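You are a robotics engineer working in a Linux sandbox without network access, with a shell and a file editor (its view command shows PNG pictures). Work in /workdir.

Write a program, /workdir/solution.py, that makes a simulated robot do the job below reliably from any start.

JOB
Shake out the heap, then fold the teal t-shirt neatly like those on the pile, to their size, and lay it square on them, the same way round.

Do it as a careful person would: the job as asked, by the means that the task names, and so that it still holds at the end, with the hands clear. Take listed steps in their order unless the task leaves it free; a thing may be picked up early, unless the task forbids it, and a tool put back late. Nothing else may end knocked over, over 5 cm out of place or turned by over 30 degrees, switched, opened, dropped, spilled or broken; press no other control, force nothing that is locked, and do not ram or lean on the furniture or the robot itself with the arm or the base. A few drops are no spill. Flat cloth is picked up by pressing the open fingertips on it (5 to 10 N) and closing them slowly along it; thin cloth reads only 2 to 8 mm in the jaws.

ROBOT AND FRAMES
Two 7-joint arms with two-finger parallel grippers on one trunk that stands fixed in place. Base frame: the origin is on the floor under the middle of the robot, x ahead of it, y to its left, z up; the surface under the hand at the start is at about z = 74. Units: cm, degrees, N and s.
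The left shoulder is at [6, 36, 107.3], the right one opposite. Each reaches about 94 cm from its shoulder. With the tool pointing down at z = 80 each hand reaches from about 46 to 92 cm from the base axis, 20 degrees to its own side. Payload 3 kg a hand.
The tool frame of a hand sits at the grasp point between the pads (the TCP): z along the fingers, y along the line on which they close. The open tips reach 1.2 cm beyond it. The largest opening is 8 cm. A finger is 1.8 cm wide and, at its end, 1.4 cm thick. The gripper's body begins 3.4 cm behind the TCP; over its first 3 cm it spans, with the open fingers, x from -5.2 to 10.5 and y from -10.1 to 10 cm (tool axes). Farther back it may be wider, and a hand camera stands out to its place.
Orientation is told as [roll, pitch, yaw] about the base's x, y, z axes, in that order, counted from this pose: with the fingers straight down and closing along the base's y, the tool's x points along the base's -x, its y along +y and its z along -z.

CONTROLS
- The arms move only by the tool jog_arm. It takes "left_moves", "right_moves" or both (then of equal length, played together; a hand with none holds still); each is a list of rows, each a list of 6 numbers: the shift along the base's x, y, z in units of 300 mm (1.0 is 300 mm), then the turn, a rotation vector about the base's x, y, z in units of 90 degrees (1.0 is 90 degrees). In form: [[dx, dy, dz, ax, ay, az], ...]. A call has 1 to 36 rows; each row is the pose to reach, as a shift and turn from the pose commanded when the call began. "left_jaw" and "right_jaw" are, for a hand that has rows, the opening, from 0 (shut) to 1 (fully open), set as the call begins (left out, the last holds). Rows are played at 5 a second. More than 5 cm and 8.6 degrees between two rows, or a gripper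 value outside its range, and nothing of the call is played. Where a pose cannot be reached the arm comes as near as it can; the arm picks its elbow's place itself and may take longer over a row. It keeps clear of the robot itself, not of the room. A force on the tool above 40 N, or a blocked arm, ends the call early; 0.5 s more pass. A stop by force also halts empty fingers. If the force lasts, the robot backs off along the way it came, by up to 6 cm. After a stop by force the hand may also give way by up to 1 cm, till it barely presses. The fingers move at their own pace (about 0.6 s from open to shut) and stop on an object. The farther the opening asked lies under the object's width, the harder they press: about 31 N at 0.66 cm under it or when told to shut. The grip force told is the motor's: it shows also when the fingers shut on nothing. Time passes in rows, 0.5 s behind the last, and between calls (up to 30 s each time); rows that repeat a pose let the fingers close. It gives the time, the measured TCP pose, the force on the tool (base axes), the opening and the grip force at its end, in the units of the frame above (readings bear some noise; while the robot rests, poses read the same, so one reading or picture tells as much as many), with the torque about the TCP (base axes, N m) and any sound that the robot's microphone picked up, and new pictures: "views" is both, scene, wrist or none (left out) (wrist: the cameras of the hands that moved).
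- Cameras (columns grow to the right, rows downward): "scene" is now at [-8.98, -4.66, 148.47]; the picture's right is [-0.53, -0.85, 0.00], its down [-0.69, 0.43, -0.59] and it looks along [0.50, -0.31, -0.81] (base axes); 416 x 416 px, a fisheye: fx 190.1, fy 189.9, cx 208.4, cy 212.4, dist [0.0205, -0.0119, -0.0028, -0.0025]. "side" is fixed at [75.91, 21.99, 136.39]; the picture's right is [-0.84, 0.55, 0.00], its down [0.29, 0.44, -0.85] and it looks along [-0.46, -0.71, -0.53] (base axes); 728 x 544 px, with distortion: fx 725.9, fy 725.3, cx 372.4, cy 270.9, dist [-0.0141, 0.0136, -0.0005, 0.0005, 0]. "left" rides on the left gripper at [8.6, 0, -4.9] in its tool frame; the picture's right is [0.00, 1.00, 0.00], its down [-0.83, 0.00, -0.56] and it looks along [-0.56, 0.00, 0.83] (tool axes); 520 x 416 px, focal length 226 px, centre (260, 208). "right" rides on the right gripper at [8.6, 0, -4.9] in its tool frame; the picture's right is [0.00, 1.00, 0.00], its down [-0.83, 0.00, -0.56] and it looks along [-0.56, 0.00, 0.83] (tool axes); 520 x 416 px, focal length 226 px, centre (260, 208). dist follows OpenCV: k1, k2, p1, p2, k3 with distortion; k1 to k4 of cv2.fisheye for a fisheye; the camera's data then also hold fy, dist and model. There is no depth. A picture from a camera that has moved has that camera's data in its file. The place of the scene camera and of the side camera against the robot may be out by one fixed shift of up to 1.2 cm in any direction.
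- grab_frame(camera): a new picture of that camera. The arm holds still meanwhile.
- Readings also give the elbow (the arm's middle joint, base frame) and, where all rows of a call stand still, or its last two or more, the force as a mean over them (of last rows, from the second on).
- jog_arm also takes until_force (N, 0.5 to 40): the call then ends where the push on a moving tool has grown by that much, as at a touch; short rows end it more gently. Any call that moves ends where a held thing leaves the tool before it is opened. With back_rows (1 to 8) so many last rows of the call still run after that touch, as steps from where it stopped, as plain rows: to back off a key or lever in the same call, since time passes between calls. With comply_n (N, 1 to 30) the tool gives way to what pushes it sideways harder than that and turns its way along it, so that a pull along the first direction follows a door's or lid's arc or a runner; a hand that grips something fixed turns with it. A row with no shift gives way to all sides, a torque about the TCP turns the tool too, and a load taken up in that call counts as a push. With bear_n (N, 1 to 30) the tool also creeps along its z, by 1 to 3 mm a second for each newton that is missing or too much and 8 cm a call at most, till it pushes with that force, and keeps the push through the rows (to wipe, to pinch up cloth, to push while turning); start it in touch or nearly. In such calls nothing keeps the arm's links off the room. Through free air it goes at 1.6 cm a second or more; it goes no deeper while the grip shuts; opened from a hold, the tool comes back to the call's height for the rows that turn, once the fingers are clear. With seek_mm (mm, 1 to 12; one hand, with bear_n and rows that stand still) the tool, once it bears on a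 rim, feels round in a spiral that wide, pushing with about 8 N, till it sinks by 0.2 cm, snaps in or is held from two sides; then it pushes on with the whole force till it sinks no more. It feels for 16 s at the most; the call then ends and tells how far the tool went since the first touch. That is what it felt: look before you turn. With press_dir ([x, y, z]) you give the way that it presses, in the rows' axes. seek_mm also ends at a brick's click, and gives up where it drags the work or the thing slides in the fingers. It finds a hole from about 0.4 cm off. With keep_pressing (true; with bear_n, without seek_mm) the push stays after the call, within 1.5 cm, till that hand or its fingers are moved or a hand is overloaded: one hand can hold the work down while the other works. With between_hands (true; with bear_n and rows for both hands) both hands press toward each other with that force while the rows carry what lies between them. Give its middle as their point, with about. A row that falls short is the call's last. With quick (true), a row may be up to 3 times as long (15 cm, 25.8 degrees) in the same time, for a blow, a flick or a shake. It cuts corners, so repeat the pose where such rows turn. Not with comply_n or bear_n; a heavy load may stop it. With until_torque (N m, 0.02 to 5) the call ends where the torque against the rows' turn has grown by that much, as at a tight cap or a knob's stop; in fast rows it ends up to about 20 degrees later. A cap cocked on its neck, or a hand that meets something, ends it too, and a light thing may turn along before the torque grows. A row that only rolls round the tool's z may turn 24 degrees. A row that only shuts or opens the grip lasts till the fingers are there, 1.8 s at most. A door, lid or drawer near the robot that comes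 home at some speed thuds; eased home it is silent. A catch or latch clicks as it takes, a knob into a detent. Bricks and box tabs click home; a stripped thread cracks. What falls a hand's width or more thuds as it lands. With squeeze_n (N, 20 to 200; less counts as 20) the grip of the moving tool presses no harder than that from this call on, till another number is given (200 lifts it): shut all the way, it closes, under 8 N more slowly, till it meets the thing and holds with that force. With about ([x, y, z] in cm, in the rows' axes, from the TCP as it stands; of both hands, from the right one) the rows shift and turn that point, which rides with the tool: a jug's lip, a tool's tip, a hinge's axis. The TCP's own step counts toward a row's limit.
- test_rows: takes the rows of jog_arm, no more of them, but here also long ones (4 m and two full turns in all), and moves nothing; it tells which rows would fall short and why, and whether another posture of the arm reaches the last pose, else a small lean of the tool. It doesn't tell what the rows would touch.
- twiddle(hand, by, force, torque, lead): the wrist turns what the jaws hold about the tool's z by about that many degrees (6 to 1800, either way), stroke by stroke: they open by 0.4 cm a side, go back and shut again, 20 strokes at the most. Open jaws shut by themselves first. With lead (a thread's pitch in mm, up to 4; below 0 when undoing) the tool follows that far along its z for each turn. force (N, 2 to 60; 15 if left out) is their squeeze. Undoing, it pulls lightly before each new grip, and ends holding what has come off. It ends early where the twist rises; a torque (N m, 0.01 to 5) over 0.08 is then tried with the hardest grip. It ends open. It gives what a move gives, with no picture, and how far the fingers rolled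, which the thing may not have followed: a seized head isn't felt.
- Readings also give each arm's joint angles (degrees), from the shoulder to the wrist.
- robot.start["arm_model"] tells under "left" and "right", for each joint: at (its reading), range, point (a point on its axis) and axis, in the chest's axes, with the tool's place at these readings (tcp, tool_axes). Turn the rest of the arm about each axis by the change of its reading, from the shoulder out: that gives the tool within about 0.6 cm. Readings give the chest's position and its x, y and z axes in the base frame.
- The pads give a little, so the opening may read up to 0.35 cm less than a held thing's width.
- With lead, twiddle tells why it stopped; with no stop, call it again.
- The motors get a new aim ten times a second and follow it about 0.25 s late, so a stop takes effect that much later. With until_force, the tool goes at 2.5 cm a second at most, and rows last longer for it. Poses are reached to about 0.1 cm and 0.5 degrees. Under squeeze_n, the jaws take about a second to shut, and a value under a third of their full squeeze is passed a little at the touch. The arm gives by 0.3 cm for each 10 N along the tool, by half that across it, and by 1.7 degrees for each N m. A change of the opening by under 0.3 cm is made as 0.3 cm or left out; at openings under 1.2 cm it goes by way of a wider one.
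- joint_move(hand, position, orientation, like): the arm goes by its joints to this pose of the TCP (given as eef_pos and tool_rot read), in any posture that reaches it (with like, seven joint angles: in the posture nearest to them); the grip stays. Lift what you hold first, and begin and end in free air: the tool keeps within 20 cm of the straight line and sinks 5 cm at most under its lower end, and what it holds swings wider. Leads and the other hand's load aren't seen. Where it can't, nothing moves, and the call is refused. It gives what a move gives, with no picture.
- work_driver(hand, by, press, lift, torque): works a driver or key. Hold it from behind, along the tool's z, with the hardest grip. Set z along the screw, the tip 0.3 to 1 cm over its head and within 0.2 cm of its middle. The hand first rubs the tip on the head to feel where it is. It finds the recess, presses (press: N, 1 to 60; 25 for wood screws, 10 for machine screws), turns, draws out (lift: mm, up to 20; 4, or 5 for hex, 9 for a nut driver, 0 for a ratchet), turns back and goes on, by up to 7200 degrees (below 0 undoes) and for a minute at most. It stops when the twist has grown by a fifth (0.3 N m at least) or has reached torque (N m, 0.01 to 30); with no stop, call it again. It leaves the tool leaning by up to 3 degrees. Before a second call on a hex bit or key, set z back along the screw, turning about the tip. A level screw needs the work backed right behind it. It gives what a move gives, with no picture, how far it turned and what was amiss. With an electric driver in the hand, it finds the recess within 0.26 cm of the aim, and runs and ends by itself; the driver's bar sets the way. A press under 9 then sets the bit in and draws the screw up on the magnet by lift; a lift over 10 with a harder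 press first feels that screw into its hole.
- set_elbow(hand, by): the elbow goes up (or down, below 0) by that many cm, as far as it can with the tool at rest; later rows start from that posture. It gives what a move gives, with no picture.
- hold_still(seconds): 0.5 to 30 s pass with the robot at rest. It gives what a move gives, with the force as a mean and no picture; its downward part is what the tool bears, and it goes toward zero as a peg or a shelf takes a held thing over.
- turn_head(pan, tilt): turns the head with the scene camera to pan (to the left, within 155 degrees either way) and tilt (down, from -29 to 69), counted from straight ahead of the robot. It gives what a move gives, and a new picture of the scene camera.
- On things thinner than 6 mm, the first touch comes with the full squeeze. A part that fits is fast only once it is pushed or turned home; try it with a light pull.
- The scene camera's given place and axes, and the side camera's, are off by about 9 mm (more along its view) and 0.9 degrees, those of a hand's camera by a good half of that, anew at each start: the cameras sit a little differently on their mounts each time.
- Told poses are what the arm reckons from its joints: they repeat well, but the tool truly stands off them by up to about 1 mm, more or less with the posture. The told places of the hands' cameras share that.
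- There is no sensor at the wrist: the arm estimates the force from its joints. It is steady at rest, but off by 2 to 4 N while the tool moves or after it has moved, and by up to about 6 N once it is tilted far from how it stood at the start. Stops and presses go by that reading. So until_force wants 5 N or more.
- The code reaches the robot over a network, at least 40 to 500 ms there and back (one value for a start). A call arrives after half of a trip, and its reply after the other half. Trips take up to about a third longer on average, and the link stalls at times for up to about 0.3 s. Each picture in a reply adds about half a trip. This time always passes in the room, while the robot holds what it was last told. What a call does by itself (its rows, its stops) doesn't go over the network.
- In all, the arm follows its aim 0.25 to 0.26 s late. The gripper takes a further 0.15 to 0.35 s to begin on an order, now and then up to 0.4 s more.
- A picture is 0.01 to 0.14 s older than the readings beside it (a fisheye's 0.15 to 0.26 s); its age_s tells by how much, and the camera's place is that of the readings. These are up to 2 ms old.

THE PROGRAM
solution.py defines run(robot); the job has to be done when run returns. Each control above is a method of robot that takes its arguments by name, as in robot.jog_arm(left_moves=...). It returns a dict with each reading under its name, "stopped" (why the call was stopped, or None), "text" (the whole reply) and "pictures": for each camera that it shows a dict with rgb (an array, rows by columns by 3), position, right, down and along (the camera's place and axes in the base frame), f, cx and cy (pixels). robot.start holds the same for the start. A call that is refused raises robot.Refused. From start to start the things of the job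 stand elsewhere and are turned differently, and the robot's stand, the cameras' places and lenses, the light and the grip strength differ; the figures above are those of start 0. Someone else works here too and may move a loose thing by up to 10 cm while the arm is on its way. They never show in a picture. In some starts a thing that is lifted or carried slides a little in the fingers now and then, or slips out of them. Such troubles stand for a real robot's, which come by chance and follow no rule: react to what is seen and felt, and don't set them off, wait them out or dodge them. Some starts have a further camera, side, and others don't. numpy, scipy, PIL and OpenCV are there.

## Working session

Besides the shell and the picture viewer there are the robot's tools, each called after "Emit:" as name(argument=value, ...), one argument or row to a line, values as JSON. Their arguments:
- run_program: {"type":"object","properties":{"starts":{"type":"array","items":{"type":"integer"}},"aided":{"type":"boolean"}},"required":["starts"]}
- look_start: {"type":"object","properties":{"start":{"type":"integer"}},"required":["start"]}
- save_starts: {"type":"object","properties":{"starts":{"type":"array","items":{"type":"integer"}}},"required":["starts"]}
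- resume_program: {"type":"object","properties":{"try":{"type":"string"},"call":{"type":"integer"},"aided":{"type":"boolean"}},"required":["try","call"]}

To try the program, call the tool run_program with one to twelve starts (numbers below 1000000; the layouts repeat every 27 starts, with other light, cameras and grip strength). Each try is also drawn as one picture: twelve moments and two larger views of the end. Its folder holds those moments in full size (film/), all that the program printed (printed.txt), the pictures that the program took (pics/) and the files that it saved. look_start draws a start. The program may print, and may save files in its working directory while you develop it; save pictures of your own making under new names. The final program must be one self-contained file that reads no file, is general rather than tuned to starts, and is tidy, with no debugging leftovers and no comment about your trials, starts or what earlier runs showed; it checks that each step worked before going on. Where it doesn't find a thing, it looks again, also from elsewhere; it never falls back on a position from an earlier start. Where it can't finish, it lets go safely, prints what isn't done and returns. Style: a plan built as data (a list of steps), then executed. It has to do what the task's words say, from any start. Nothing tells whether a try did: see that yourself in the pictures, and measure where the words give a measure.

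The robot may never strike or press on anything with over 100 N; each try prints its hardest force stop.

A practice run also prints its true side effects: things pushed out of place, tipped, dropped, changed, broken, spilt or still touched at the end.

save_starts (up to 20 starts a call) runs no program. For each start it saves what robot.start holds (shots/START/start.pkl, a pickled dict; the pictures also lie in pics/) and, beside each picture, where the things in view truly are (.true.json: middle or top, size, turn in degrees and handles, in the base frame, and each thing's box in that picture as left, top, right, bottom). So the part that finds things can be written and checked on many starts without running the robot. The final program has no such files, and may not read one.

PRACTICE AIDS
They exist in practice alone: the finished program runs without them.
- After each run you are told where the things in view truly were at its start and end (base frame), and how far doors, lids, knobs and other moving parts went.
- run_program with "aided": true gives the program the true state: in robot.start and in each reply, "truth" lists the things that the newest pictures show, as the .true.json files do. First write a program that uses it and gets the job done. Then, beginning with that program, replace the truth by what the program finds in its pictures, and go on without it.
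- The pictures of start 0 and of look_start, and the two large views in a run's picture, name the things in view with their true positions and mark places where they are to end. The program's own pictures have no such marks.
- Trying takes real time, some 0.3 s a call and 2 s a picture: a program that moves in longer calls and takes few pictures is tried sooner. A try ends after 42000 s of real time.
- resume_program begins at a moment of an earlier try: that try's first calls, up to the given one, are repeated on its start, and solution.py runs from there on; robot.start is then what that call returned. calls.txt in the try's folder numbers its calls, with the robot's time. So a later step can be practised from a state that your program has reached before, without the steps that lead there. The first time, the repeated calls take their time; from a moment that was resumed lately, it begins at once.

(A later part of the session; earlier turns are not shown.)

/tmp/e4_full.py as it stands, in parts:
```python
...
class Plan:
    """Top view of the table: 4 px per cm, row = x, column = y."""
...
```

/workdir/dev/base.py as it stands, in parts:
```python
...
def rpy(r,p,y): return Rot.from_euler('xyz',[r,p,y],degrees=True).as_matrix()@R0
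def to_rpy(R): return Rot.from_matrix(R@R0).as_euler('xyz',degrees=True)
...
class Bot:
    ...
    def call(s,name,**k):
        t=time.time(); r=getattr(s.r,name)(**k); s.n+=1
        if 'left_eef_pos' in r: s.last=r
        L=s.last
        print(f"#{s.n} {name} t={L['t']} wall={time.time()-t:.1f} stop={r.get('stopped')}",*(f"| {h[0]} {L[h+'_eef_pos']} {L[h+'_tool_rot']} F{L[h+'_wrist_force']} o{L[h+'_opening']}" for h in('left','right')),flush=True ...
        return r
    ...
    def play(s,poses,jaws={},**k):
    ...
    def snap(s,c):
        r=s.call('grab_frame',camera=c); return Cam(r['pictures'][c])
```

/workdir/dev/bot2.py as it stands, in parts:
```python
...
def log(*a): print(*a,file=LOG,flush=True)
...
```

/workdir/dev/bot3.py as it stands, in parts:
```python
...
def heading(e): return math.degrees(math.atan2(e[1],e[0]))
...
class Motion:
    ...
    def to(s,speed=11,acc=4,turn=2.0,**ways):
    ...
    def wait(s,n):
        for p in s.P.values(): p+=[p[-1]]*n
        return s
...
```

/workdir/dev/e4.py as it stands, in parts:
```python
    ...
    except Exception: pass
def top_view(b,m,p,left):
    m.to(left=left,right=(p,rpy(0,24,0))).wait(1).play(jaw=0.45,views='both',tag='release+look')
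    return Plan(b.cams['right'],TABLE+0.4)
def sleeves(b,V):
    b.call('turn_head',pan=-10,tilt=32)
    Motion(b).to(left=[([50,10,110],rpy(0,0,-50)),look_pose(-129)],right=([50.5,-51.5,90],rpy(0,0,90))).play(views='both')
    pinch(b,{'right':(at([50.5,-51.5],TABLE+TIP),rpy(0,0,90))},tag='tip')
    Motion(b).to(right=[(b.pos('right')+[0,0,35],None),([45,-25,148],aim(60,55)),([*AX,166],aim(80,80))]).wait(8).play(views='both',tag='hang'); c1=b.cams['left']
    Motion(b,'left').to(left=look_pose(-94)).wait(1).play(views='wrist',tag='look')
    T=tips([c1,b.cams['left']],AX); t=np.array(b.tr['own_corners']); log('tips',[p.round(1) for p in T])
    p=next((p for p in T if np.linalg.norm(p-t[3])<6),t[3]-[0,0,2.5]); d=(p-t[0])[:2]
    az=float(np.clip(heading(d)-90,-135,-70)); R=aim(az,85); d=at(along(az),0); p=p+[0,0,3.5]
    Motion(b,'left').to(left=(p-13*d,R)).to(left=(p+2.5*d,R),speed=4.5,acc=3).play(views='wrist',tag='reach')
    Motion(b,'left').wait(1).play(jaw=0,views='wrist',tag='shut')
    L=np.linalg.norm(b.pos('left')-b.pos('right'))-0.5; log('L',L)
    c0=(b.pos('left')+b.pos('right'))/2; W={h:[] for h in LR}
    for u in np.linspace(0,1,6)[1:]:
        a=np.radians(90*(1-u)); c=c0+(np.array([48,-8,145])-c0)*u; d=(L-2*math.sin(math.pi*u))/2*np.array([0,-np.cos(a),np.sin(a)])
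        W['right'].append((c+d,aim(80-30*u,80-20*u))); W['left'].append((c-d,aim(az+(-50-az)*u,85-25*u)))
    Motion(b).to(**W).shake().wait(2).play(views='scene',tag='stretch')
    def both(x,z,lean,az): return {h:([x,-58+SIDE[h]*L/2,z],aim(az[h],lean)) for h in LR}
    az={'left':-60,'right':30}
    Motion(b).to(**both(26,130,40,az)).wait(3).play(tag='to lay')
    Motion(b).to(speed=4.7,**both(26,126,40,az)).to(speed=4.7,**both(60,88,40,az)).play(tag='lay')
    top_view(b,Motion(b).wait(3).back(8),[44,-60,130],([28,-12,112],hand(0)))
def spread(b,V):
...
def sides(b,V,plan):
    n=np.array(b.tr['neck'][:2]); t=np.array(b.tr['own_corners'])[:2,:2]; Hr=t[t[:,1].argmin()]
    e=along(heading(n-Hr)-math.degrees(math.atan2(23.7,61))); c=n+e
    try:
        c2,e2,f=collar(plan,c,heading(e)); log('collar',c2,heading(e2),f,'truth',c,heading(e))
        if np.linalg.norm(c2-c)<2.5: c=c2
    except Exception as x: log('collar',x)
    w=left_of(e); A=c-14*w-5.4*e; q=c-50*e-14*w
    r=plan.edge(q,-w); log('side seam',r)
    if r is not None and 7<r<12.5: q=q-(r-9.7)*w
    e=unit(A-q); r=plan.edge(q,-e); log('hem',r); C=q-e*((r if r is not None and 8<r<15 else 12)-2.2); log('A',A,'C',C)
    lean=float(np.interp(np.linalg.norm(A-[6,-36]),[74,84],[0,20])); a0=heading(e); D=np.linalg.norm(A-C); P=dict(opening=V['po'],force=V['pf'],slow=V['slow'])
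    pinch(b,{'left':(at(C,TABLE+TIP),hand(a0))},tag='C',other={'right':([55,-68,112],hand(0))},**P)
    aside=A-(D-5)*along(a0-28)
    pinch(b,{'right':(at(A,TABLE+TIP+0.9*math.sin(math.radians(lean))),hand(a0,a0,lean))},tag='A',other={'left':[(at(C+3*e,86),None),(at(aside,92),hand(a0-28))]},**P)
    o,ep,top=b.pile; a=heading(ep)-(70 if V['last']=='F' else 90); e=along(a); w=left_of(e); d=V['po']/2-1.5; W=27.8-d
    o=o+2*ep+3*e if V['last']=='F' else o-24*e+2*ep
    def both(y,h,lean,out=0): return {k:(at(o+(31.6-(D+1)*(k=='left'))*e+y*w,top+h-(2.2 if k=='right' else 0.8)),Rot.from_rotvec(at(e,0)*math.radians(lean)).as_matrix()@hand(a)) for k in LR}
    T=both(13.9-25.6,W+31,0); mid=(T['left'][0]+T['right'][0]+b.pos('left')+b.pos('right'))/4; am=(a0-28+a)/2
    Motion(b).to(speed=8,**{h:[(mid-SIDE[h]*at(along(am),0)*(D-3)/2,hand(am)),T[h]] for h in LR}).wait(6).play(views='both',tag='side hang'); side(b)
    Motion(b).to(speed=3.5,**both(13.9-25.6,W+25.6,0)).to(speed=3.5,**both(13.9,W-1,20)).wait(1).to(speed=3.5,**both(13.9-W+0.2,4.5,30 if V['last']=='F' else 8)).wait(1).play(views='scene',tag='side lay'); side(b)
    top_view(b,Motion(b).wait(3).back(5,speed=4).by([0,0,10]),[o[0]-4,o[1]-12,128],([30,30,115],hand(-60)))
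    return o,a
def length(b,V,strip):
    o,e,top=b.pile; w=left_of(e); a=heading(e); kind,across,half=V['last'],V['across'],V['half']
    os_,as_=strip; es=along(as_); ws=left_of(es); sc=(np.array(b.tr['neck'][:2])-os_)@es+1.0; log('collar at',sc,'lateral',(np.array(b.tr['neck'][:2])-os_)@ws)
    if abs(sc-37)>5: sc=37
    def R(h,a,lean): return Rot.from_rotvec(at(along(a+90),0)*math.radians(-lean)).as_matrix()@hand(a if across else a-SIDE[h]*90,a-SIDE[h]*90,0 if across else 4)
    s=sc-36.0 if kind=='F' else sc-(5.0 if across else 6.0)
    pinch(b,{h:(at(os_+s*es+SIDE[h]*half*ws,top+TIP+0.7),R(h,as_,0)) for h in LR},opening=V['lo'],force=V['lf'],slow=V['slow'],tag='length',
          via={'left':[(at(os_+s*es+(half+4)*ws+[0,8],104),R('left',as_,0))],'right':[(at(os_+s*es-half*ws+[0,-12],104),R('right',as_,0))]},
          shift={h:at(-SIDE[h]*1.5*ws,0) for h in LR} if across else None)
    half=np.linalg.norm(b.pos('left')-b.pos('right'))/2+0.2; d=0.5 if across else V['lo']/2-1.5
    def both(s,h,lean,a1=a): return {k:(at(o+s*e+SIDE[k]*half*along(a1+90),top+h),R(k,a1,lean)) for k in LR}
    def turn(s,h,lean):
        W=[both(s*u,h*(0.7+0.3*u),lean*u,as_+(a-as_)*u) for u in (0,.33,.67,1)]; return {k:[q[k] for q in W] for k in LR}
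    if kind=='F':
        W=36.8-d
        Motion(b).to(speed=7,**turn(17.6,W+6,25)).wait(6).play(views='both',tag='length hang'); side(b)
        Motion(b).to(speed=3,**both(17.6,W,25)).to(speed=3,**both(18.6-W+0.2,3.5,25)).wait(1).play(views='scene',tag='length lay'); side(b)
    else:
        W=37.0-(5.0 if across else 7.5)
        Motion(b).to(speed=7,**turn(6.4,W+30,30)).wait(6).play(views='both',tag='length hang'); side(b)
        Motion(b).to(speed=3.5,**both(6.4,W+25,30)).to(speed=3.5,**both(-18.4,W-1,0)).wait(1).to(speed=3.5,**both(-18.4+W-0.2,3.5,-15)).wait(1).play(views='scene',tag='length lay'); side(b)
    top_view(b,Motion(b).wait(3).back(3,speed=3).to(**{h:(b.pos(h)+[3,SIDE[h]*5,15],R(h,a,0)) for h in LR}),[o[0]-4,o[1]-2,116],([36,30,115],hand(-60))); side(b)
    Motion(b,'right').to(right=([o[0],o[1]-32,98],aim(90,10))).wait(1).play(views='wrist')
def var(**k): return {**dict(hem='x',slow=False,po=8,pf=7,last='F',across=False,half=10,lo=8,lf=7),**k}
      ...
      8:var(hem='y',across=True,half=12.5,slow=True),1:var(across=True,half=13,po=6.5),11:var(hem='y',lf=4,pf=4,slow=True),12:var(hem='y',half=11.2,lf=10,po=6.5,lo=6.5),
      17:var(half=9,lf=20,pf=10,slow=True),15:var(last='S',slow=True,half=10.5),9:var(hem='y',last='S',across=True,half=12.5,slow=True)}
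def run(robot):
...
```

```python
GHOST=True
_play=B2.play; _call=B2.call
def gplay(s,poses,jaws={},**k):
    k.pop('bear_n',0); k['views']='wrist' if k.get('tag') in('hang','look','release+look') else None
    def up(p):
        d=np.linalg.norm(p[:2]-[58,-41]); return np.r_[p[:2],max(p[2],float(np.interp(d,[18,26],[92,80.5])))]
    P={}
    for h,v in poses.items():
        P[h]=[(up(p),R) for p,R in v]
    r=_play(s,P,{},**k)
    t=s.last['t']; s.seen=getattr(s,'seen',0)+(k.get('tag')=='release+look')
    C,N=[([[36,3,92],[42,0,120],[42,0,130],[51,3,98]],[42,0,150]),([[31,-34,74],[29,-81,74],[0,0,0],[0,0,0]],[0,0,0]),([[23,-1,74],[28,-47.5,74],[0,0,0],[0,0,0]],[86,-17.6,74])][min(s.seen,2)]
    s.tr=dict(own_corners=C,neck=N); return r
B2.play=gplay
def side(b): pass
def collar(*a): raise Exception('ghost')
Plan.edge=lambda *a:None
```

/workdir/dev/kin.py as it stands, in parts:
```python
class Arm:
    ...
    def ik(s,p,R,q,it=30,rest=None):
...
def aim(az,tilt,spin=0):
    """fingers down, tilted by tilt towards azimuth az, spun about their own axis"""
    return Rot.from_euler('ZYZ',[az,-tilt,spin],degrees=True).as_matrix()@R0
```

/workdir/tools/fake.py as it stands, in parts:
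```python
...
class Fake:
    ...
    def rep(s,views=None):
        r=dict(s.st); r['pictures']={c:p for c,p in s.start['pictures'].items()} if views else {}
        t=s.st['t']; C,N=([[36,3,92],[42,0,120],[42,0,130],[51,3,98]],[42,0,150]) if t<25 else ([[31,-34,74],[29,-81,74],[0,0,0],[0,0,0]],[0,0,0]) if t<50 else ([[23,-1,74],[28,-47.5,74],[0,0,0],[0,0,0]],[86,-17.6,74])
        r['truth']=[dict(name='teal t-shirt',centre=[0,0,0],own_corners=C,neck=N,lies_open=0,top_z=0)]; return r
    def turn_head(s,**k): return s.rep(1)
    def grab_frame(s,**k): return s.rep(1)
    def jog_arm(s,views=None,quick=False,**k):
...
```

```bash
cd /workdir; grep -B2 -E "short|Trace|Error" runs/013_start*/log.txt | cut -c10-330; echo; for s in 0 1; do grep -A1 -E "^#.*(hang|look|near|lay|stretch)" runs/013_start$s/log.txt | grep -v '^--' | paste - - | sed -E 's/ F\[[^]]*\] o[0-9.]+//g; s/ w=[0-9]+//; s/\.[0-9]+//g; s/ +/ /g; s/, /,/g' | cut -c1-200; done
```

```text
start1/log.txt-#21 C near t=61.3 w=7  | l [28.11, -15.86, 97.76] F[-0.7, 0.5, 1.3] o8.0 | r [54.99, -67.98, 111.98] F[-2.1, 2.2, 1.7] o8.0
start1/log.txt-      J [14.9, 14.9, 53.8, 121.3, -15.5, 50.9, 81.1] e[ 17.  26. 137.] [40.0, 42.3, -93.9, 102.4, 42.4, 83.7, -61.0] e[ 27. -29. 131.]
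start1/log.txt:    ['left hand out of reach, approached as far as the arm can: row 12 (row 12: the arm would meet the other arm; short by 5.9 cm and 1.0 degrees)']

start1/log.txt-#24 A near t=65.5 w=2  | l [28.12, -15.94, 97.77] F[-0.3, 0.7, 1.4] o8.0 | r [54.99, -67.96, 111.99] F[-2.6, 2.0, 0.8] o8.0
start1/log.txt-      J [15.1, 15.1, 53.7, 121.1, -15.7, 50.9, 81.3] e[ 17.  26. 136.] [40.0, 42.2, -93.9, 102.4, 42.3, 83.6, -61.1] e[ 27. -29. 131.]
start1/log.txt:    ['left hand out of reach, approached as far as the arm can: row 1 (row 1: the arm would meet the other arm; short by 3.5 cm and 0.0 degrees)']

start1/log.txt-#27 side hang t=69.8 w=3  | l [27.87, -15.84, 98.68] F[-0.3, -1.0, -0.3] o8.0 | r [55.36, -65.36, 113.06] F[-1.5, -0.5, 2.7] o8.0
start1/log.txt-      J [14.0, 13.6, 54.9, 121.2, -14.3, 51.6, 78.5] e[ 16.  27. 137.] [32.7, 5.8, -65.7, 106.6, 5.6, 71.0, -28.2] e[ 16. -39. 138.]
start1/log.txt:    ['left hand out of reach, approached as far as the arm can: row 1 (row 1: the arm would meet the other arm; short by 2.3 cm and 5.0 degrees)']

start17/log.txt-#22 C near t=65.6 w=6  | l [28.17, -15.51, 97.96] F[-0.1, 0.8, -0.5] o7.99 | r [55.08, -68.01, 112.02] F[0.9, 1.0, -0.1] o7.99
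start17/log.txt-      J [21.2, 11.9, 46.6, 122.1, -11.0, 50.0, 78.1] e[ 15.  26. 137.] [39.6, 43.8, -94.6, 102.1, 44.2, 84.6, -62.3] e[ 28. -29. 131.]
start17/log.txt:    ['left hand out of reach, approached as far as the arm can: row 12 (row 12: the arm would meet the other arm; short by 6.3 cm and 1.0 degrees)']

start17/log.txt-#26 A near t=70.0 w=2  | l [28.18, -15.51, 97.96] F[-0.1, 0.8, -0.7] o7.99 | r [55.09, -68.02, 112.03] F[0.9, 1.0, -0.1] o7.99
start17/log.txt-      J [21.3, 11.9, 46.6, 122.1, -11.0, 50.0, 78.1] e[ 15.  26. 137.] [39.6, 43.8, -94.6, 102.1, 44.2, 84.6, -62.3] e[ 28. -29. 131.]
start17/log.txt:    ['left hand out of reach, approached as far as the arm can: row 1 (row 1: the arm would meet the other arm; short by 3.5 cm and 0.0 degrees)']

start17/log.txt-#30 side hang t=76.8 w=4  | l [28.2, -15.33, 98.87] F[0.3, 0.1, -1.4] o7.99 | r [56.03, -65.46, 113.0] F[0.8, 2.1, 1.6] o7.99
start17/log.txt-      J [20.4, 10.6, 47.3, 122.1, -9.7, 50.9, 74.5] e[ 14.  26. 137.] [22.2, 6.3, -55.0, 105.1, 5.6, 71.5, -26.9] e[ 16. -39. 138.]
start17/log.txt:    ['left hand out of reach, approached as far as the arm can: row 1 (row 1: the arm would meet the other arm; short by 2.2 cm and 6.0 degrees)']

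start17/log.txt-#34 length near t=94.1 w=7  | l [69.92, -11.29, 90.75] F[0.3, 0.2, -1.0] o7.99 | r [51.82, -17.05, 90.31] F[2.5, -0.2, 2.5] o7.99
start17/log.txt-      J [40.8, 71.5, -17.3, 28.4, 19.3, 84.4, -136.7] e[ 32.  17. 110.] [11.8, 6.0, 10.6, 140.8, -3.6, 29.6, 14.2] e[ 17. -32. 138.]
start17/log.txt:    ['left hand out of reach, approached as far as the arm can: row 9 (row 9: the arm would meet the other arm; short by 2.2 cm and 0.0 degrees)', 'right hand out of reach, approached as far as the arm can: row 9 (row 9: the arm would meet the other arm; short by 2.0 cm and 0.0 degrees)']

start9/log.txt-#14 hem near t=37.9 w=7  | l [28.86, -16.46, 107.22] F[2.0, 0.2, 1.6] o8.01 | r [41.3, -63.73, 120.32] F[0.3, 1.6, 0.1] o8.01
start9/log.txt-      J [2.6, 9.6, 66.8, 113.3, -10.3, 63.0, 73.2] e[ 14.  28. 138.] [68.8, 28.9, -117.3, 108.5, 10.3, 97.3, -53.4] e[ 17. -28. 137.]
start9/log.txt:    ['left hand out of reach, approached as far as the arm can: row 2 (row 2: the arm would meet the other arm; short by 1.3 cm and 0.0 degrees)']

#3 tip near t=6 | l [58,21,99] | r [50,-51,92]	 J [15,28,-18,97,49,103,-143] e[ 28. 33. 131.] [-8,1,-10,142,0,36,-109] e[ 14. -39. 139.]
#6 hang t=13 | l [58,21,99] | r [41,-0,165]	 J [15,28,-18,97,49,103,-143] e[ 28. 33. 131.] [6,-16,17,79,68,64,-53] e[ 4. -34. 140.]
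#7 look t=15 | l [43,26,100] | r [41,0,165]	 J [14,-11,-23,150,57,71,-137] e[ 8. 39. 140.] [6,-16,17,79,68,64,-53] e[ 4. -34. 140.]
#10 stretch t=22 | l [47,25,144] | r [48,-41,145]	 J [5,-39,-3,120,45,60,-57] e[ -7. 38. 137.] [-12,-31,-11,111,51,80,-73] e[ -4. -36. 138.]
#11 to lay t=25 | l [25,-24,130] | r [25,-91,129]	 J [-13,-31,70,105,36,46,-10] e[ -6. 25. 136.] [-44,24,-57,66,57,119,-112] e[ 13. -53. 134.]
#12 lay t=29 | l [60,-24,91] | r [60,-91,88]	 J [-100,-54,138,82,82,29,-63] e[ 17. 8. 120.] [-33,59,-34,66,74,75,-114] e[ 29. -57. 117.]
#13 release+look t=32 | l [28,-12,112] | r [44,-59,129]	 J [-26,-40,75,114,38,80,36] e[ -7. 20. 133.] [38,-5,-60,85,-15,118,-26] e[ 11. -41. 139.]
#14 hem near t=36 | l [33,-36,82] | r [32,-79,80]	 J [-87,-69,136,59,45,66,-39] e[ 10. 4. 113.] [49,-56,-112,129,-73,53,-100] e[ -6. -62. 122.]
#17 hem hang t=43 | l [51,0,143] | r [55,-42,143]	 J [-35,-28,60,91,-0,64,-53] e[ 1. 24. 137.] [51,-41,-38,109,-32,59,-80] e[ -0. -52. 135.]
#18 to lay t=46 | l [82,3,137] | r [87,-39,137]	 J [-118,-46,112,57,14,31,-59] e[ 25. 18. 127.] [134,-37,-117,70,-45,20,-76] e[ 27. -47. 130.]
#19 lay t=51 | l [25,-2,80] | r [29,-45,80]	 J [-55,-24,130,149,39,16,-44] e[ 1. 18. 134.] [57,-23,-97,167,-42,34,-93] e[ 6. -52. 136.]
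#20 release+look t=55 | l [27,11,115] | r [49,-26,137]	 J [-4,-59,37,144,31,89,15] e[-17. 29. 129.] [25,10,-20,55,8,138,9] e[ 19. -33. 137.]
#21 C near t=61 | l [29,-37,80] | r [54,-68,112]	 J [67,62,8,60,-9,57,82] e[ 17. 6. 115.] [4,5,-39,105,4,69,-35] e[ 16. -40. 138.]
#24 A near t=68 | l [37,-13,91] | r [83,-32,80]	 J [43,18,14,119,-6,43,40] e[ 17. 22. 135.] [16,59,-18,70,22,47,-14] e[ 37. -30. 117.]
#27 side hang t=74 | l [36,8,133] | r [58,-42,131]	 J [35,-21,4,102,1,99,-26] e[ 2. 38. 140.] [35,-2,-41,83,-1,98,60] e[ 13. -38. 139.]
#28 side lay t=80 | l [37,8,81] | r [59,-42,92]	 J [40,12,4,149,-78,28,50] e[ 17. 26. 137.] [16,7,-20,139,70,16,-2] e[ 18. -35. 138.]
#29 release+look t=84 | l [29,29,114] | r [52,-21,127]	 J [44,-64,-20,153,-18,89,-24] e[-10. 56. 128.] [19,7,-5,76,7,119,16] e[ 18. -33. 138.]
#30 length near t=88 | l [66,-6,80] | r [48,-14,81]	 J [41,54,-10,73,14,54,-129] e[ 30. 17. 119.] [27,17,-0,144,0,14,3] e[ 22. -28. 135.]
#33 length hang t=95 | l [70,4,118] | r [71,-15,118]	 J [53,17,-29,89,0,51,-61] e[ 19. 25. 135.] [23,9,-6,99,-1,46,-75] e[ 18. -32. 137.]
#34 length lay t=99 | l [37,2,81] | r [38,-17,81]	 J [102,29,-57,149,-51,-7,17] e[ 9. 16. 133.] [19,11,3,149,-139,7,66] e[ 19. -31. 137.]
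#35 release+look t=104 | l [35,29,115] | r [49,-8,116]	 J [53,-55,-29,146,-24,85,-22] e[ -4. 56. 131.] [50,6,-24,95,13,100,25] e[ 16. -29. 138.]
#3 tip near t=6 | l [59,20,100] | r [50,-51,91]	 J [10,27,-12,97,46,101,-142] e[ 28. 34. 132.] [12,1,-31,142,1,36,-110] e[ 15. -38. 139.]
#6 hang t=13 | l [58,20,100] | r [41,0,165]	 J [10,27,-12,98,46,101,-142] e[ 28. 34. 132.] [33,-15,-0,79,57,58,-50] e[ 5. -36. 140.]
#7 look t=15 | l [43,26,99] | r [41,0,165]	 J [7,-10,-17,149,57,73,-137] e[ 8. 38. 140.] [33,-15,-0,79,57,58,-50] e[ 5. -36. 140.]
#10 stretch t=22 | l [47,25,145] | r [47,-41,145]	 J [-0,-38,0,119,49,62,-59] e[ -7. 36. 137.] [10,-36,-24,112,39,72,-65] e[ -6. -42. 137.]
#11 to lay t=24 | l [26,-24,129] | r [26,-91,129]	 J [-16,-35,71,105,41,48,-13] e[ -7. 24. 135.] [46,-32,-104,70,8,100,-88] e[ -1. -55. 133.]
#12 lay t=28 | l [59,-24,92] | r [60,-91,88]	 J [-97,-56,135,82,84,30,-63] e[ 16. 8. 120.] [95,-67,-128,70,-7,53,-85] e[ 15. -66. 115.]
#13 release+look t=31 | l [28,-11,111] | r [44,-59,129]	 J [-27,-41,74,114,40,81,35] e[ -8. 20. 132.] [81,7,-113,86,-7,116,-35] e[ 14. -36. 139.]
#14 hem near t=36 | l [33,-36,82] | r [32,-79,80]	 J [46,67,40,59,-40,65,-8] e[ 24. 9. 114.] [82,-27,-145,133,-35,27,-121] e[ 8. -57. 132.]
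#17 hem hang t=44 | l [51,0,142] | r [55,-42,142]	 J [-1,-12,42,90,-25,68,-39] e[ 5. 30. 140.] [102,42,-142,107,57,74,-136] e[ 7. -19. 135.]
#18 to lay t=47 | l [82,4,138] | r [87,-39,138]	 J [7,35,34,53,-75,47,-28] e[ 29. 28. 129.] [38,37,-64,67,77,33,-137] e[ 28. -28. 130.]
#19 lay t=53 | l [25,-2,80] | r [29,-45,80]	 J [13,21,43,146,-59,24,26] e[ 21. 26. 135.] [73,10,-87,168,35,31,-146] e[ 16. -32. 138.]
#20 release+look t=57 | l [27,12,114] | r [49,-27,137]	 J [18,-48,22,145,16,80,31] e[-13. 39. 134.] [58,39,-103,50,41,150,-20] e[ 23. -24. 133.]
#21 C near t=61 | l [28,-15,97] | r [54,-67,111]	 J [14,14,53,121,-15,50,81] e[ 17. 26. 137.] [40,42,-93,102,42,83,-61] e[ 27. -29. 131.]
#24 A near t=65 | l [28,-15,97] | r [54,-67,111]	 J [15,15,53,121,-15,50,81] e[ 17. 26. 136.] [40,42,-93,102,42,83,-61] e[ 27. -29. 131.]
#27 side hang t=69 | l [27,-15,98] | r [55,-65,113]	 J [14,13,54,121,-14,51,78] e[ 16. 27. 137.] [32,5,-65,106,5,71,-28] e[ 16. -39. 138.]
#28 side lay t=77 | l [26,4,81] | r [46,-47,92]	 J [8,14,52,153,-76,42,60] e[ 18. 28. 137.] [17,-10,-29,159,68,12,-9] e[ 8. -40. 140.]
#29 release+look t=81 | l [29,30,114] | r [42,-25,127]	 J [29,-60,-10,153,-9,86,-35] e[-14. 49. 130.] [6,-14,5,101,6,116,12] e[ 6. -35. 140.]
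#30 length near t=84 | l [58,-9,81] | r [34,-18,80]	 J [44,45,-4,90,4,44,-30] e[ 27. 17. 123.] [-13,5,38,166,-20,9,114] e[ 16. -33. 138.]
#33 length hang t=91 | l [60,1,120] | r [61,-21,120]	 J [45,3,-10,102,-16,55,43] e[ 14. 30. 138.] [-1,-12,15,121,-2,46,15] e[ 7. -34. 140.]
#34 length lay t=98 | l [25,0,81] | r [26,-22,81]	 J [-44,-27,116,159,-12,1,90] e[ -2. 18. 134.] [26,-1,18,168,-39,40,88] e[ 11. -31. 139.]
#35 release+look t=102 | l [36,30,114] | r [39,-12,115]	 J [20,-47,-6,148,-5,79,-43] e[-10. 43. 135.] [37,-14,-7,119,9,96,29] e[ 7. -37. 140.]
```

```bash
cd /workdir; python3 - <<'E'
s=open('dev/e4.py').read()
old=s[s.index("def top_view"):s.index("def sleeves")]
new='''def repose(b,h,p,R):
    arm=Arm(b.r.start['arm_model'][h]); az=math.atan2(p[1]-SIDE[h]*36,p[0]-6)
    q=arm.ik(np.array(p,float),R,np.array([az,0,0,1.7,0,1.6,az]),it=80)[0]
    b.call('joint_move',hand=h,position=[float(v) for v in p],orientation=to_rpy(R).tolist(),like=np.degrees(q).tolist())
def top_view(b,m,p,left,again=True):
    m.to(left=left,right=(p,rpy(0,24,0))).wait(1).play(jaw=0.45,views='scene' if again else 'both',tag='release+look')
    if again: repose(b,'right',p,rpy(0,24,0)); b.snap('right')
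    return Plan(b.cams['right'],TABLE+0.4)
'''
s=s.replace(old,new)
s=s.replace("""tag='C',other={'right':([55,-68,112],hand(0))},**P)""","""tag='C',other={'right':([45,-75,112],hand(0)),'left':([38,-4,94],hand(a0))},**P)""")
s=s.replace("a=heading(ep)-(70 if V['last']=='F' else 90)","a=-68 if V['last']=='F' else -90")
s=s.replace("17:var(half=9,","17:var(half=10,").replace("0 if across else 4)","0 if across else -5)")
s=s.replace("[o[0]-4,o[1]-2,116],([36,30,115],hand(-60)))","[o[0]-4,o[1]-2,116],([36,30,115],hand(-60)),False)")
s=s.replace("([28,-12,112],hand(0))","([36,-8,104],hand(0))")
open('dev/e4.py','w').write(s)
s=open('tools/fake.py').read()
s=s.replace("    def grab_frame","""    def joint_move(s,hand,position,orientation,like):
        s.q[hand]=np.radians(like); s.st[hand+'_eef_pos']=position; s.st[hand+'_tool_rot']=orientation; log('like',np.round(like)); return s.rep()
    def grab_frame""")
open('tools/fake.py','w').write(s)
E
grep -n "def R(h" dev/e4.py
python3 - <<'E'
exec(open('/workdir/dev/base.py').read()+open('/workdir/dev/kin.py').read())
def hand(yaw,az=0,lean=0): return aim(az,lean,yaw-az)
print(hand(-90,-90,4)[:,2],hand(-90,-90,-5)[:,2])
E
```

```text
84:    def R(h,a,lean): return Rot.from_rotvec(at(along(a+90),0)*math.radians(-lean)).as_matrix()@hand(a if across else a-SIDE[h]*90,a-SIDE[h]*90,0 if across else -5)
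[ 6.93889390e-18 -6.97564737e-02 -9.97564050e-01] [-1.38777878e-17  8.71557427e-02 -9.96194698e-01]
```

```bash
cd /workdir; sed -i 's/0 if across else -5)/0 if across else 7)/' dev/e4.py; ./mk.sh dev/base.py dev/kin.py dev/keys.py dev/bot2.py dev/bot3.py dev/tips.py dev/flat.py dev/e4.py dev/ghost.py; python3 tools/fake.py 0 1 17 9; grep -E "SHORT|Error|like" /tmp/dry/log.txt | head -20
```

```text
like [-29.  -2.   3.  86. -12. 118. -30.]
like [ 10.  10.  -1.  56.   6. 138.  12.]
like [ 16.   7.  -1.  76.   7. 120.  17.]
like [-29.  -2.   3.  86. -12. 118. -30.]
like [ 10.  10.  -1.  56.   6. 138.  12.]
like [ 15. -15.  -2. 101.   6. 117.  15.]
   SHORT left [26.  3. 90.] 1.8 2 [163.  88. -92. 155.  85.  78.  12.]
like [-29.  -2.   3.  86. -12. 118. -30.]
like [ 10.  10.  -1.  56.   6. 138.  12.]
like [ 11.  15.  -1.  66.   5. 123.  12.]
like [-29.  -2.   3.  85. -12. 118. -30.]
like [ 10.  10.  -1.  56.   6. 138.  12.]
like [ 39.   7.  -3.  77.  16. 115.  40.]
```

Emit:
run_program(
  starts=[0,1,17,9,8,15],
  aided=true,
)

```text
start 0: the program ran to its end; ended at 55 s after 23 calls; force stops 0; side effects: none; picture: runs/014_start0/film.png
truly, at the start (base frame, cm): teal t-shirt middle [58.0, -39.7, 78.4], its own corners (two of the hem, then the upper outer ends) [[48.6, -40.5, 74.4], [59.1, -37.9, 74.2], [50.0, -52.3, 75.2], [51.1, -33.8, 74.1]], the middle of its top edge [68.9, -42.9, 74.5], 12% lying open; folded teal t-shirt middle [53.8, -6.5, 76.9], turned -87.0 degrees; folded teal t-shirt middle [55.4, -5.8, 74.9], turned -90.0 degrees
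truly, at the end (base frame, cm): teal t-shirt middle [58.0, -39.7, 78.4], its own corners (two of the hem, then the upper outer ends) [[48.6, -40.5, 74.4], [59.1, -37.9, 74.2], [50.0, -52.3, 75.2], [51.1, -33.8, 74.1]], the middle of its top edge [68.9, -42.9, 74.5], 12% lying open
EXC

start 1: the program ran to its end; ended at 56 s after 23 calls; force stops 0; side effects: none; picture: runs/014_start1/film.png
truly, at the start (base frame, cm): teal t-shirt middle [58.0, -39.7, 78.4], its own corners (two of the hem, then the upper outer ends) [[48.6, -40.5, 74.4], [59.1, -37.9, 74.2], [50.0, -52.3, 75.2], [51.1, -33.8, 74.1]], the middle of its top edge [68.9, -42.9, 74.5], 12% lying open; folded teal t-shirt middle [43.2, -10.6, 76.9], turned -89.0 degrees; folded teal t-shirt middle [44.9, -10.1, 74.9], turned -91.0 degrees
truly, at the end (base frame, cm): teal t-shirt middle [58.0, -39.7, 78.4], its own corners (two of the hem, then the upper outer ends) [[48.6, -40.5, 74.4], [59.1, -37.9, 74.2], [50.0, -52.3, 75.2], [51.1, -33.8, 74.1]], the middle of its top edge [68.9, -42.9, 74.5], 12% lying open
EXC

start 17: the program ran to its end; ended at 57 s after 24 calls; force stops 0; side effects: none; picture: runs/014_start17/film.png
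truly, at the start (base frame, cm): teal t-shirt middle [58.0, -39.7, 78.4], its own corners (two of the hem, then the upper outer ends) [[48.6, -40.5, 74.4], [59.1, -37.9, 74.2], [50.0, -52.3, 75.2], [51.1, -33.8, 74.1]], the middle of its top edge [68.9, -42.9, 74.5], 12% lying open; folded teal t-shirt middle [57.9, -9.8, 76.9], turned -99.0 degrees; folded teal t-shirt middle [59.5, -9.8, 74.9], turned -101.0 degrees
truly, at the end (base frame, cm): teal t-shirt middle [58.0, -39.7, 78.4], its own corners (two of the hem, then the upper outer ends) [[48.6, -40.5, 74.4], [59.1, -37.9, 74.2], [50.0, -52.3, 75.2], [51.1, -33.8, 74.1]], the middle of its top edge [68.9, -42.9, 74.5], 12% lying open
EXC

start 9: the program ran to its end; ended at 56 s after 24 calls; force stops 0; side effects: none; picture: runs/014_start9/film.png
truly, at the start (base frame, cm): teal t-shirt middle [58.0, -39.7, 78.4], its own corners (two of the hem, then the upper outer ends) [[48.6, -40.5, 74.4], [59.1, -37.9, 74.2], [50.0, -52.3, 75.2], [51.1, -33.8, 74.1]], the middle of its top edge [68.9, -42.9, 74.5], 12% lying open; folded teal t-shirt middle [45.4, -12.9, 76.9], turned -89.0 degrees; folded teal t-shirt middle [47.1, -12.3, 74.9], turned -91.0 degrees
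truly, at the end (base frame, cm): teal t-shirt middle [58.0, -39.7, 78.4], its own corners (two of the hem, then the upper outer ends) [[48.6, -40.5, 74.4], [59.1, -37.9, 74.2], [50.0, -52.3, 75.2], [51.1, -33.8, 74.1]], the middle of its top edge [68.9, -42.9, 74.5], 12% lying open
EXC

start 8: the program ran to its end; ended at 53 s after 24 calls; force stops 2, the hardest at 93 N; side effects: none; picture: runs/014_start8/film.png
truly, at the start (base frame, cm): teal t-shirt middle [58.0, -39.7, 78.4], its own corners (two of the hem, then the upper outer ends) [[48.6, -40.5, 74.4], [59.1, -37.9, 74.2], [50.0, -52.3, 75.2], [51.1, -33.8, 74.1]], the middle of its top edge [68.9, -42.9, 74.5], 12% lying open; folded teal t-shirt middle [54.0, -9.4, 76.9], turned -84.0 degrees; folded teal t-shirt middle [55.5, -8.2, 74.9], turned -87.0 degrees
truly, at the end (base frame, cm): teal t-shirt middle [58.0, -39.7, 78.4], its own corners (two of the hem, then the upper outer ends) [[48.6, -40.5, 74.4], [59.1, -37.9, 74.2], [50.0, -52.3, 75.2], [51.1, -33.8, 74.1]], the middle of its top edge [68.9, -42.9, 74.5], 12% lying open
EXC

start 15: the program ran to its end; ended at 53 s after 24 calls; force stops 0; side effects: none; picture: runs/014_start15/film.png
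truly, at the start (base frame, cm): teal t-shirt middle [58.0, -39.7, 78.4], its own corners (two of the hem, then the upper outer ends) [[48.6, -40.5, 74.4], [59.1, -37.9, 74.2], [50.0, -52.3, 75.2], [51.1, -33.8, 74.1]], the middle of its top edge [68.9, -42.9, 74.5], 12% lying open; folded teal t-shirt middle [49.7, -12.7, 76.9], turned -86.0 degrees; folded teal t-shirt middle [51.2, -11.8, 74.9], turned -88.0 degrees
truly, at the end (base frame, cm): teal t-shirt middle [58.0, -39.7, 78.4], its own corners (two of the hem, then the upper outer ends) [[48.6, -40.5, 74.4], [59.1, -37.9, 74.2], [50.0, -52.3, 75.2], [51.1, -33.8, 74.1]], the middle of its top edge [68.9, -42.9, 74.5], 12% lying open
EXC
```

```bash
cd /workdir; tail -5 runs/014_start0/log.txt | cut -c1-200; grep -E "^#1[3-9]|^#2|short" runs/014_start8/log.txt | cut -c1-250;  grep -A1 -E "joint_move" runs/014_start1/log.txt | cut -c1-200; grep -E "release" runs/014_start1/log.txt | cut -c1-60
```

```text
           ~~~~~~~~~~~~^^
Refused: it found no way there; nothing moved

#2 jog_arm t=4.4 w=5  | l [58.98, 20.92, 100.1] F[-1.0, -1.2, -2.2] o8.01 | r [50.47, -51.5, 91.99] F[-0.1, 1.1, 0.0] o8.01
#13 release+look t=31.7 w=7  | l [36.11, -7.91, 104.04] F[1.3, -0.2, -0.2] o8.01 | r [44.16, -59.91, 129.92] F[-1.1, 1.9, -0.4] o8.01
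#14 joint_move t=35.7 w=6  | l [36.1, -7.91, 104.06] F[1.5, -0.5, -0.2] o8.01 | r [44.01, -60.04, 130.01] F[1.0, 1.1, -0.9] o8.01
#15 grab_frame t=35.7 w=1  | l [36.1, -7.91, 104.06] F[1.5, -0.5, -0.2] o8.01 | r [44.01, -60.04, 130.01] F[1.0, 1.1, -0.9] o8.01
#16 hem near t=40.6 w=8  | l [50.66, -31.04, 91.97] F[-2.2, 8.4, -3.9] o8.01 | r [50.52, -45.58, 93.98] F[4.7, -8.1, 2.6] o8.01
    ['left hand out of reach, approached as far as the arm can: row 5 (row 5: the arm is stretched; short by 3.3 cm and 6.0 degrees)']
#17 hem press t=42.2 w=2  | l [50.65, -31.17, 91.94] F[-1.4, 8.9, -5.0] o8.01 | r [50.47, -45.61, 93.96] F[2.7, -7.6, 4.4] o8.01
#18 hem shut t=43.0 w=2  | l [50.65, -31.17, 91.94] F[-1.3, 8.9, -5.0] o8.01 | r [50.47, -45.61, 93.96] F[2.7, -7.5, 4.4] o8.01
#19 firm t=43.7 w=1  | l [50.62, -31.14, 92.0] F[-0.6, 8.7, -6.7] o8.01 | r [50.48, -45.59, 93.99] F[2.1, -7.2, 5.9] o8.01
#20 hem hang t=47.0 w=7  | l [52.78, -27.03, 104.4] F[1.1, 0.1, -0.1] o8.01 | r [53.77, -40.53, 110.52] F[-0.5, 0.8, -1.0] o8.01
    ['left hand out of reach, approached as far as the arm can: row 3 (row 3: joint 3 at its end (1 is at the shoulder); short by 4.8 cm and 0.0 degrees)']
#21 to lay t=49.2 w=5 stopped in row 5 (right hand): the force on the tool passed its limit at 93 N (the reading | l [64.59, -21.54, 116.11] F[-3.2, -4.3, -0.2] o8.01 | r [68.0, -33.77, 123.71] F[-0.4, -0.6, 2.6] o8.01
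    ['left hand out of reach, approached as far as the arm can: row 5 (row 5: the arm is stretched; short by 4.4 cm and 8.0 degrees)']
#22 lay t=50.7 w=4 stopped in row 5 (right hand): the force on the tool passed its limit at 55 N (the reading | l [72.91, -17.07, 121.59] F[1.3, 2.5, -0.9] o8.01 | r [75.14, -30.03, 128.74] F[0.2, 0.6, 3.3] o8.01
#23 release+look t=53.2 w=6  | l [70.35, -17.62, 130.32] F[-0.3, 0.5, 0.6] o8.01 | r [73.46, -30.24, 139.31] F[-1.3, -0.2, 1.2] o8.01
    ['left hand out of reach, approached as far as the arm can: row 7 (row 7: the arm is stretched; short by 1.9 cm and 0.0 degrees)']
#14 joint_move t=37.7 w=8  | l [36.04, -8.08, 104.0] F[-0.6, -0.7, 0.8] o8.0 | r [44.05, -60.02, 130.01] F[-2.2, 2.6, 0.5] o8.0
      J [-39.4, -39.9, 84.2, 121.1, 42.6, 70.0, 25.8] e[ -4.  17. 132.] [-22.7, -2.2, -3.5, 85.2, -12.0, 118.4, -30.0] e[ 12. -39. 139.]
--
    b.call('joint_move',hand=h,position=[float(v) for v in p],orientation=to_rpy(R).tolist(),like=np.degrees(q).tolist())
    ~~~~~~^^^^^^^^^^^^^^^^^^^^^^^^^^^^^^^^^^^^^^^^^^^^^^^^^^^^^^^^^^^^^^^^^^^^^^^^^^^^^^^^^^^^^^^^^^^^^^^^^^^^^^^^^^^^^^^
#13 release+look t=32.7 w=7  | l [36.05, -8.09, 103.99] F[0.
#22 release+look t=55.2 w=6  | l [72.78, -13.54, 132.22] F[1
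```

```bash
cd /workdir; python3 - <<'E'
s=open('dev/e4.py').read()
old=s[s.index("def repose"):s.index("def sleeves")]
new='''def top_view(b,m,p,left,again=True):
    m.to(left=left,right=(p,rpy(0,24,0))).wait(1).play(jaw=0.45,views='both',tag='release+look')
    plan=Plan(b.cams['right'],TABLE+0.4)
    if again and abs(b.last['right_joint angles'][2]*math.sin(math.radians(b.last['right_joint angles'][1])))>12: b.call('set_elbow',hand='right',by=15)
    return plan
'''
s=s.replace(old,new)
open('dev/e4.py','w').write(s)
s=open('tools/fake.py').read()
s=s.replace("    def grab_frame","""    def set_elbow(s,**k): return s.rep()
    def grab_frame""")
open('tools/fake.py','w').write(s)
E
./mk.sh dev/base.py dev/kin.py dev/keys.py dev/bot2.py dev/bot3.py dev/tips.py dev/flat.py dev/e4.py dev/ghost.py; python3 tools/fake.py 0 1 17 9; grep -E "SHORT|Error|like" /tmp/dry/log.txt | head -20
```

```text
   SHORT left [26.  3. 90.] 1.8 2 [163.  88. -92. 155.  85.  78.  12.]
```

Emit:
run_program(
  starts=[0,1,17,9,8,15],
  aided=true,
)

```text
start 0: the program ran to its end; ended at 110 s after 36 calls; force stops 0; side effects: none; picture: runs/015_start0/film.png
truly, at the start (base frame, cm): teal t-shirt middle [58.0, -39.7, 78.4], its own corners (two of the hem, then the upper outer ends) [[48.6, -40.5, 74.4], [59.1, -37.9, 74.2], [50.0, -52.3, 75.2], [51.1, -33.8, 74.1]], the middle of its top edge [68.9, -42.9, 74.5], 12% lying open; folded teal t-shirt middle [53.8, -6.5, 76.9], turned -87.0 degrees; folded teal t-shirt middle [55.4, -5.8, 74.9], turned -90.0 degrees
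truly, at the end (base frame, cm): teal t-shirt middle [58.0, -39.7, 78.4], its own corners (two of the hem, then the upper outer ends) [[48.6, -40.5, 74.4], [59.1, -37.9, 74.2], [50.1, -52.4, 75.1], [51.1, -33.8, 74.1]], the middle of its top edge [68.9, -42.9, 74.5], 12% lying open; folded teal t-shirt middle [53.8, -6.5, 76.9], turned -87.0 degrees; folded teal t-shirt middle [55.4, -5.8, 74.9], turned -90.0 degrees

start 1: the program ran to its end; ended at 113 s after 39 calls; force stops 0; side effects: none; picture: runs/015_start1/film.png
truly, at the start (base frame, cm): teal t-shirt middle [58.0, -39.7, 78.4], its own corners (two of the hem, then the upper outer ends) [[48.6, -40.5, 74.4], [59.1, -37.9, 74.2], [50.0, -52.3, 75.2], [51.1, -33.8, 74.1]], the middle of its top edge [68.9, -42.9, 74.5], 12% lying open; folded teal t-shirt middle [43.2, -10.6, 76.9], turned -89.0 degrees; folded teal t-shirt middle [44.9, -10.1, 74.9], turned -91.0 degrees
truly, at the end (base frame, cm): teal t-shirt middle [58.0, -39.7, 78.4], its own corners (two of the hem, then the upper outer ends) [[48.6, -40.5, 74.4], [59.1, -37.9, 74.2], [50.0, -52.3, 75.2], [51.1, -33.8, 74.1]], the middle of its top edge [68.9, -42.9, 74.5], 12% lying open; folded teal t-shirt middle [42.9, -10.7, 76.9], turned -89.0 degrees; folded teal t-shirt middle [44.8, -10.1, 74.9], turned -91.0 degrees

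start 17: the program ran to its end; ended at 120 s after 43 calls; force stops 0; side effects: none; picture: runs/015_start17/film.png
truly, at the start (base frame, cm): teal t-shirt middle [58.0, -39.7, 78.4], its own corners (two of the hem, then the upper outer ends) [[48.6, -40.5, 74.4], [59.1, -37.9, 74.2], [50.0, -52.3, 75.2], [51.1, -33.8, 74.1]], the middle of its top edge [68.9, -42.9, 74.5], 12% lying open; folded teal t-shirt middle [57.9, -9.8, 76.9], turned -99.0 degrees; folded teal t-shirt middle [59.5, -9.8, 74.9], turned -101.0 degrees
truly, at the end (base frame, cm): teal t-shirt middle [58.0, -39.7, 78.4], its own corners (two of the hem, then the upper outer ends) [[48.6, -40.5, 74.4], [59.1, -37.9, 74.2], [50.0, -52.3, 75.2], [51.1, -33.8, 74.1]], the middle of its top edge [68.9, -42.9, 74.5], 12% lying open; folded teal t-shirt middle [57.9, -9.8, 76.9], turned -99.0 degrees; folded teal t-shirt middle [59.5, -9.8, 74.9], turned -101.0 degrees

start 9: the program ran to its end; ended at 119 s after 43 calls; force stops 0; side effects: none; picture: runs/015_start9/film.png
truly, at the start (base frame, cm): teal t-shirt middle [58.0, -39.7, 78.4], its own corners (two of the hem, then the upper outer ends) [[48.6, -40.5, 74.4], [59.1, -37.9, 74.2], [50.0, -52.3, 75.2], [51.1, -33.8, 74.1]], the middle of its top edge [68.9, -42.9, 74.5], 12% lying open; folded teal t-shirt middle [45.4, -12.9, 76.9], turned -89.0 degrees; folded teal t-shirt middle [47.1, -12.3, 74.9], turned -91.0 degrees
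truly, at the end (base frame, cm): teal t-shirt middle [58.0, -39.7, 78.4], its own corners (two of the hem, then the upper outer ends) [[48.6, -40.5, 74.4], [59.1, -37.9, 74.2], [50.0, -52.3, 75.2], [51.1, -33.8, 74.1]], the middle of its top edge [68.9, -42.9, 74.5], 12% lying open; folded teal t-shirt middle [45.4, -12.9, 76.9], turned -89.0 degrees; folded teal t-shirt middle [47.1, -12.3, 74.9], turned -91.0 degrees

start 8: the program ran to its end; ended at 109 s after 43 calls; force stops 0; side effects: none; picture: runs/015_start8/film.png
truly, at the start (base frame, cm): teal t-shirt middle [58.0, -39.7, 78.4], its own corners (two of the hem, then the upper outer ends) [[48.6, -40.5, 74.4], [59.1, -37.9, 74.2], [50.0, -52.3, 75.2], [51.1, -33.8, 74.1]], the middle of its top edge [68.9, -42.9, 74.5], 12% lying open; folded teal t-shirt middle [54.0, -9.4, 76.9], turned -84.0 degrees; folded teal t-shirt middle [55.5, -8.2, 74.9], turned -87.0 degrees
truly, at the end (base frame, cm): teal t-shirt middle [58.0, -39.7, 78.4], its own corners (two of the hem, then the upper outer ends) [[48.6, -40.5, 74.4], [59.1, -37.9, 74.2], [50.0, -52.3, 75.2], [51.1, -33.8, 74.1]], the middle of its top edge [68.9, -42.9, 74.5], 12% lying open; folded teal t-shirt middle [54.0, -9.4, 76.9], turned -84.0 degrees; folded teal t-shirt middle [55.5, -8.2, 74.9], turned -87.0 degrees

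start 15: the program ran to its end; ended at 120 s after 42 calls; force stops 0; side effects: none; picture: runs/015_start15/film.png
truly, at the start (base frame, cm): teal t-shirt middle [58.0, -39.7, 78.4], its own corners (two of the hem, then the upper outer ends) [[48.6, -40.5, 74.4], [59.1, -37.9, 74.2], [50.0, -52.3, 75.2], [51.1, -33.8, 74.1]], the middle of its top edge [68.9, -42.9, 74.5], 12% lying open; folded teal t-shirt middle [49.7, -12.7, 76.9], turned -86.0 degrees; folded teal t-shirt middle [51.2, -11.8, 74.9], turned -88.0 degrees
truly, at the end (base frame, cm): teal t-shirt middle [58.0, -39.7, 78.4], its own corners (two of the hem, then the upper outer ends) [[48.6, -40.5, 74.4], [59.1, -37.9, 74.2], [50.0, -52.3, 75.2], [51.1, -33.8, 74.1]], the middle of its top edge [68.9, -42.9, 74.5], 12% lying open; folded teal t-shirt middle [49.7, -12.7, 76.9], turned -86.0 degrees; folded teal t-shirt middle [51.2, -11.8, 74.9], turned -88.0 degrees
```

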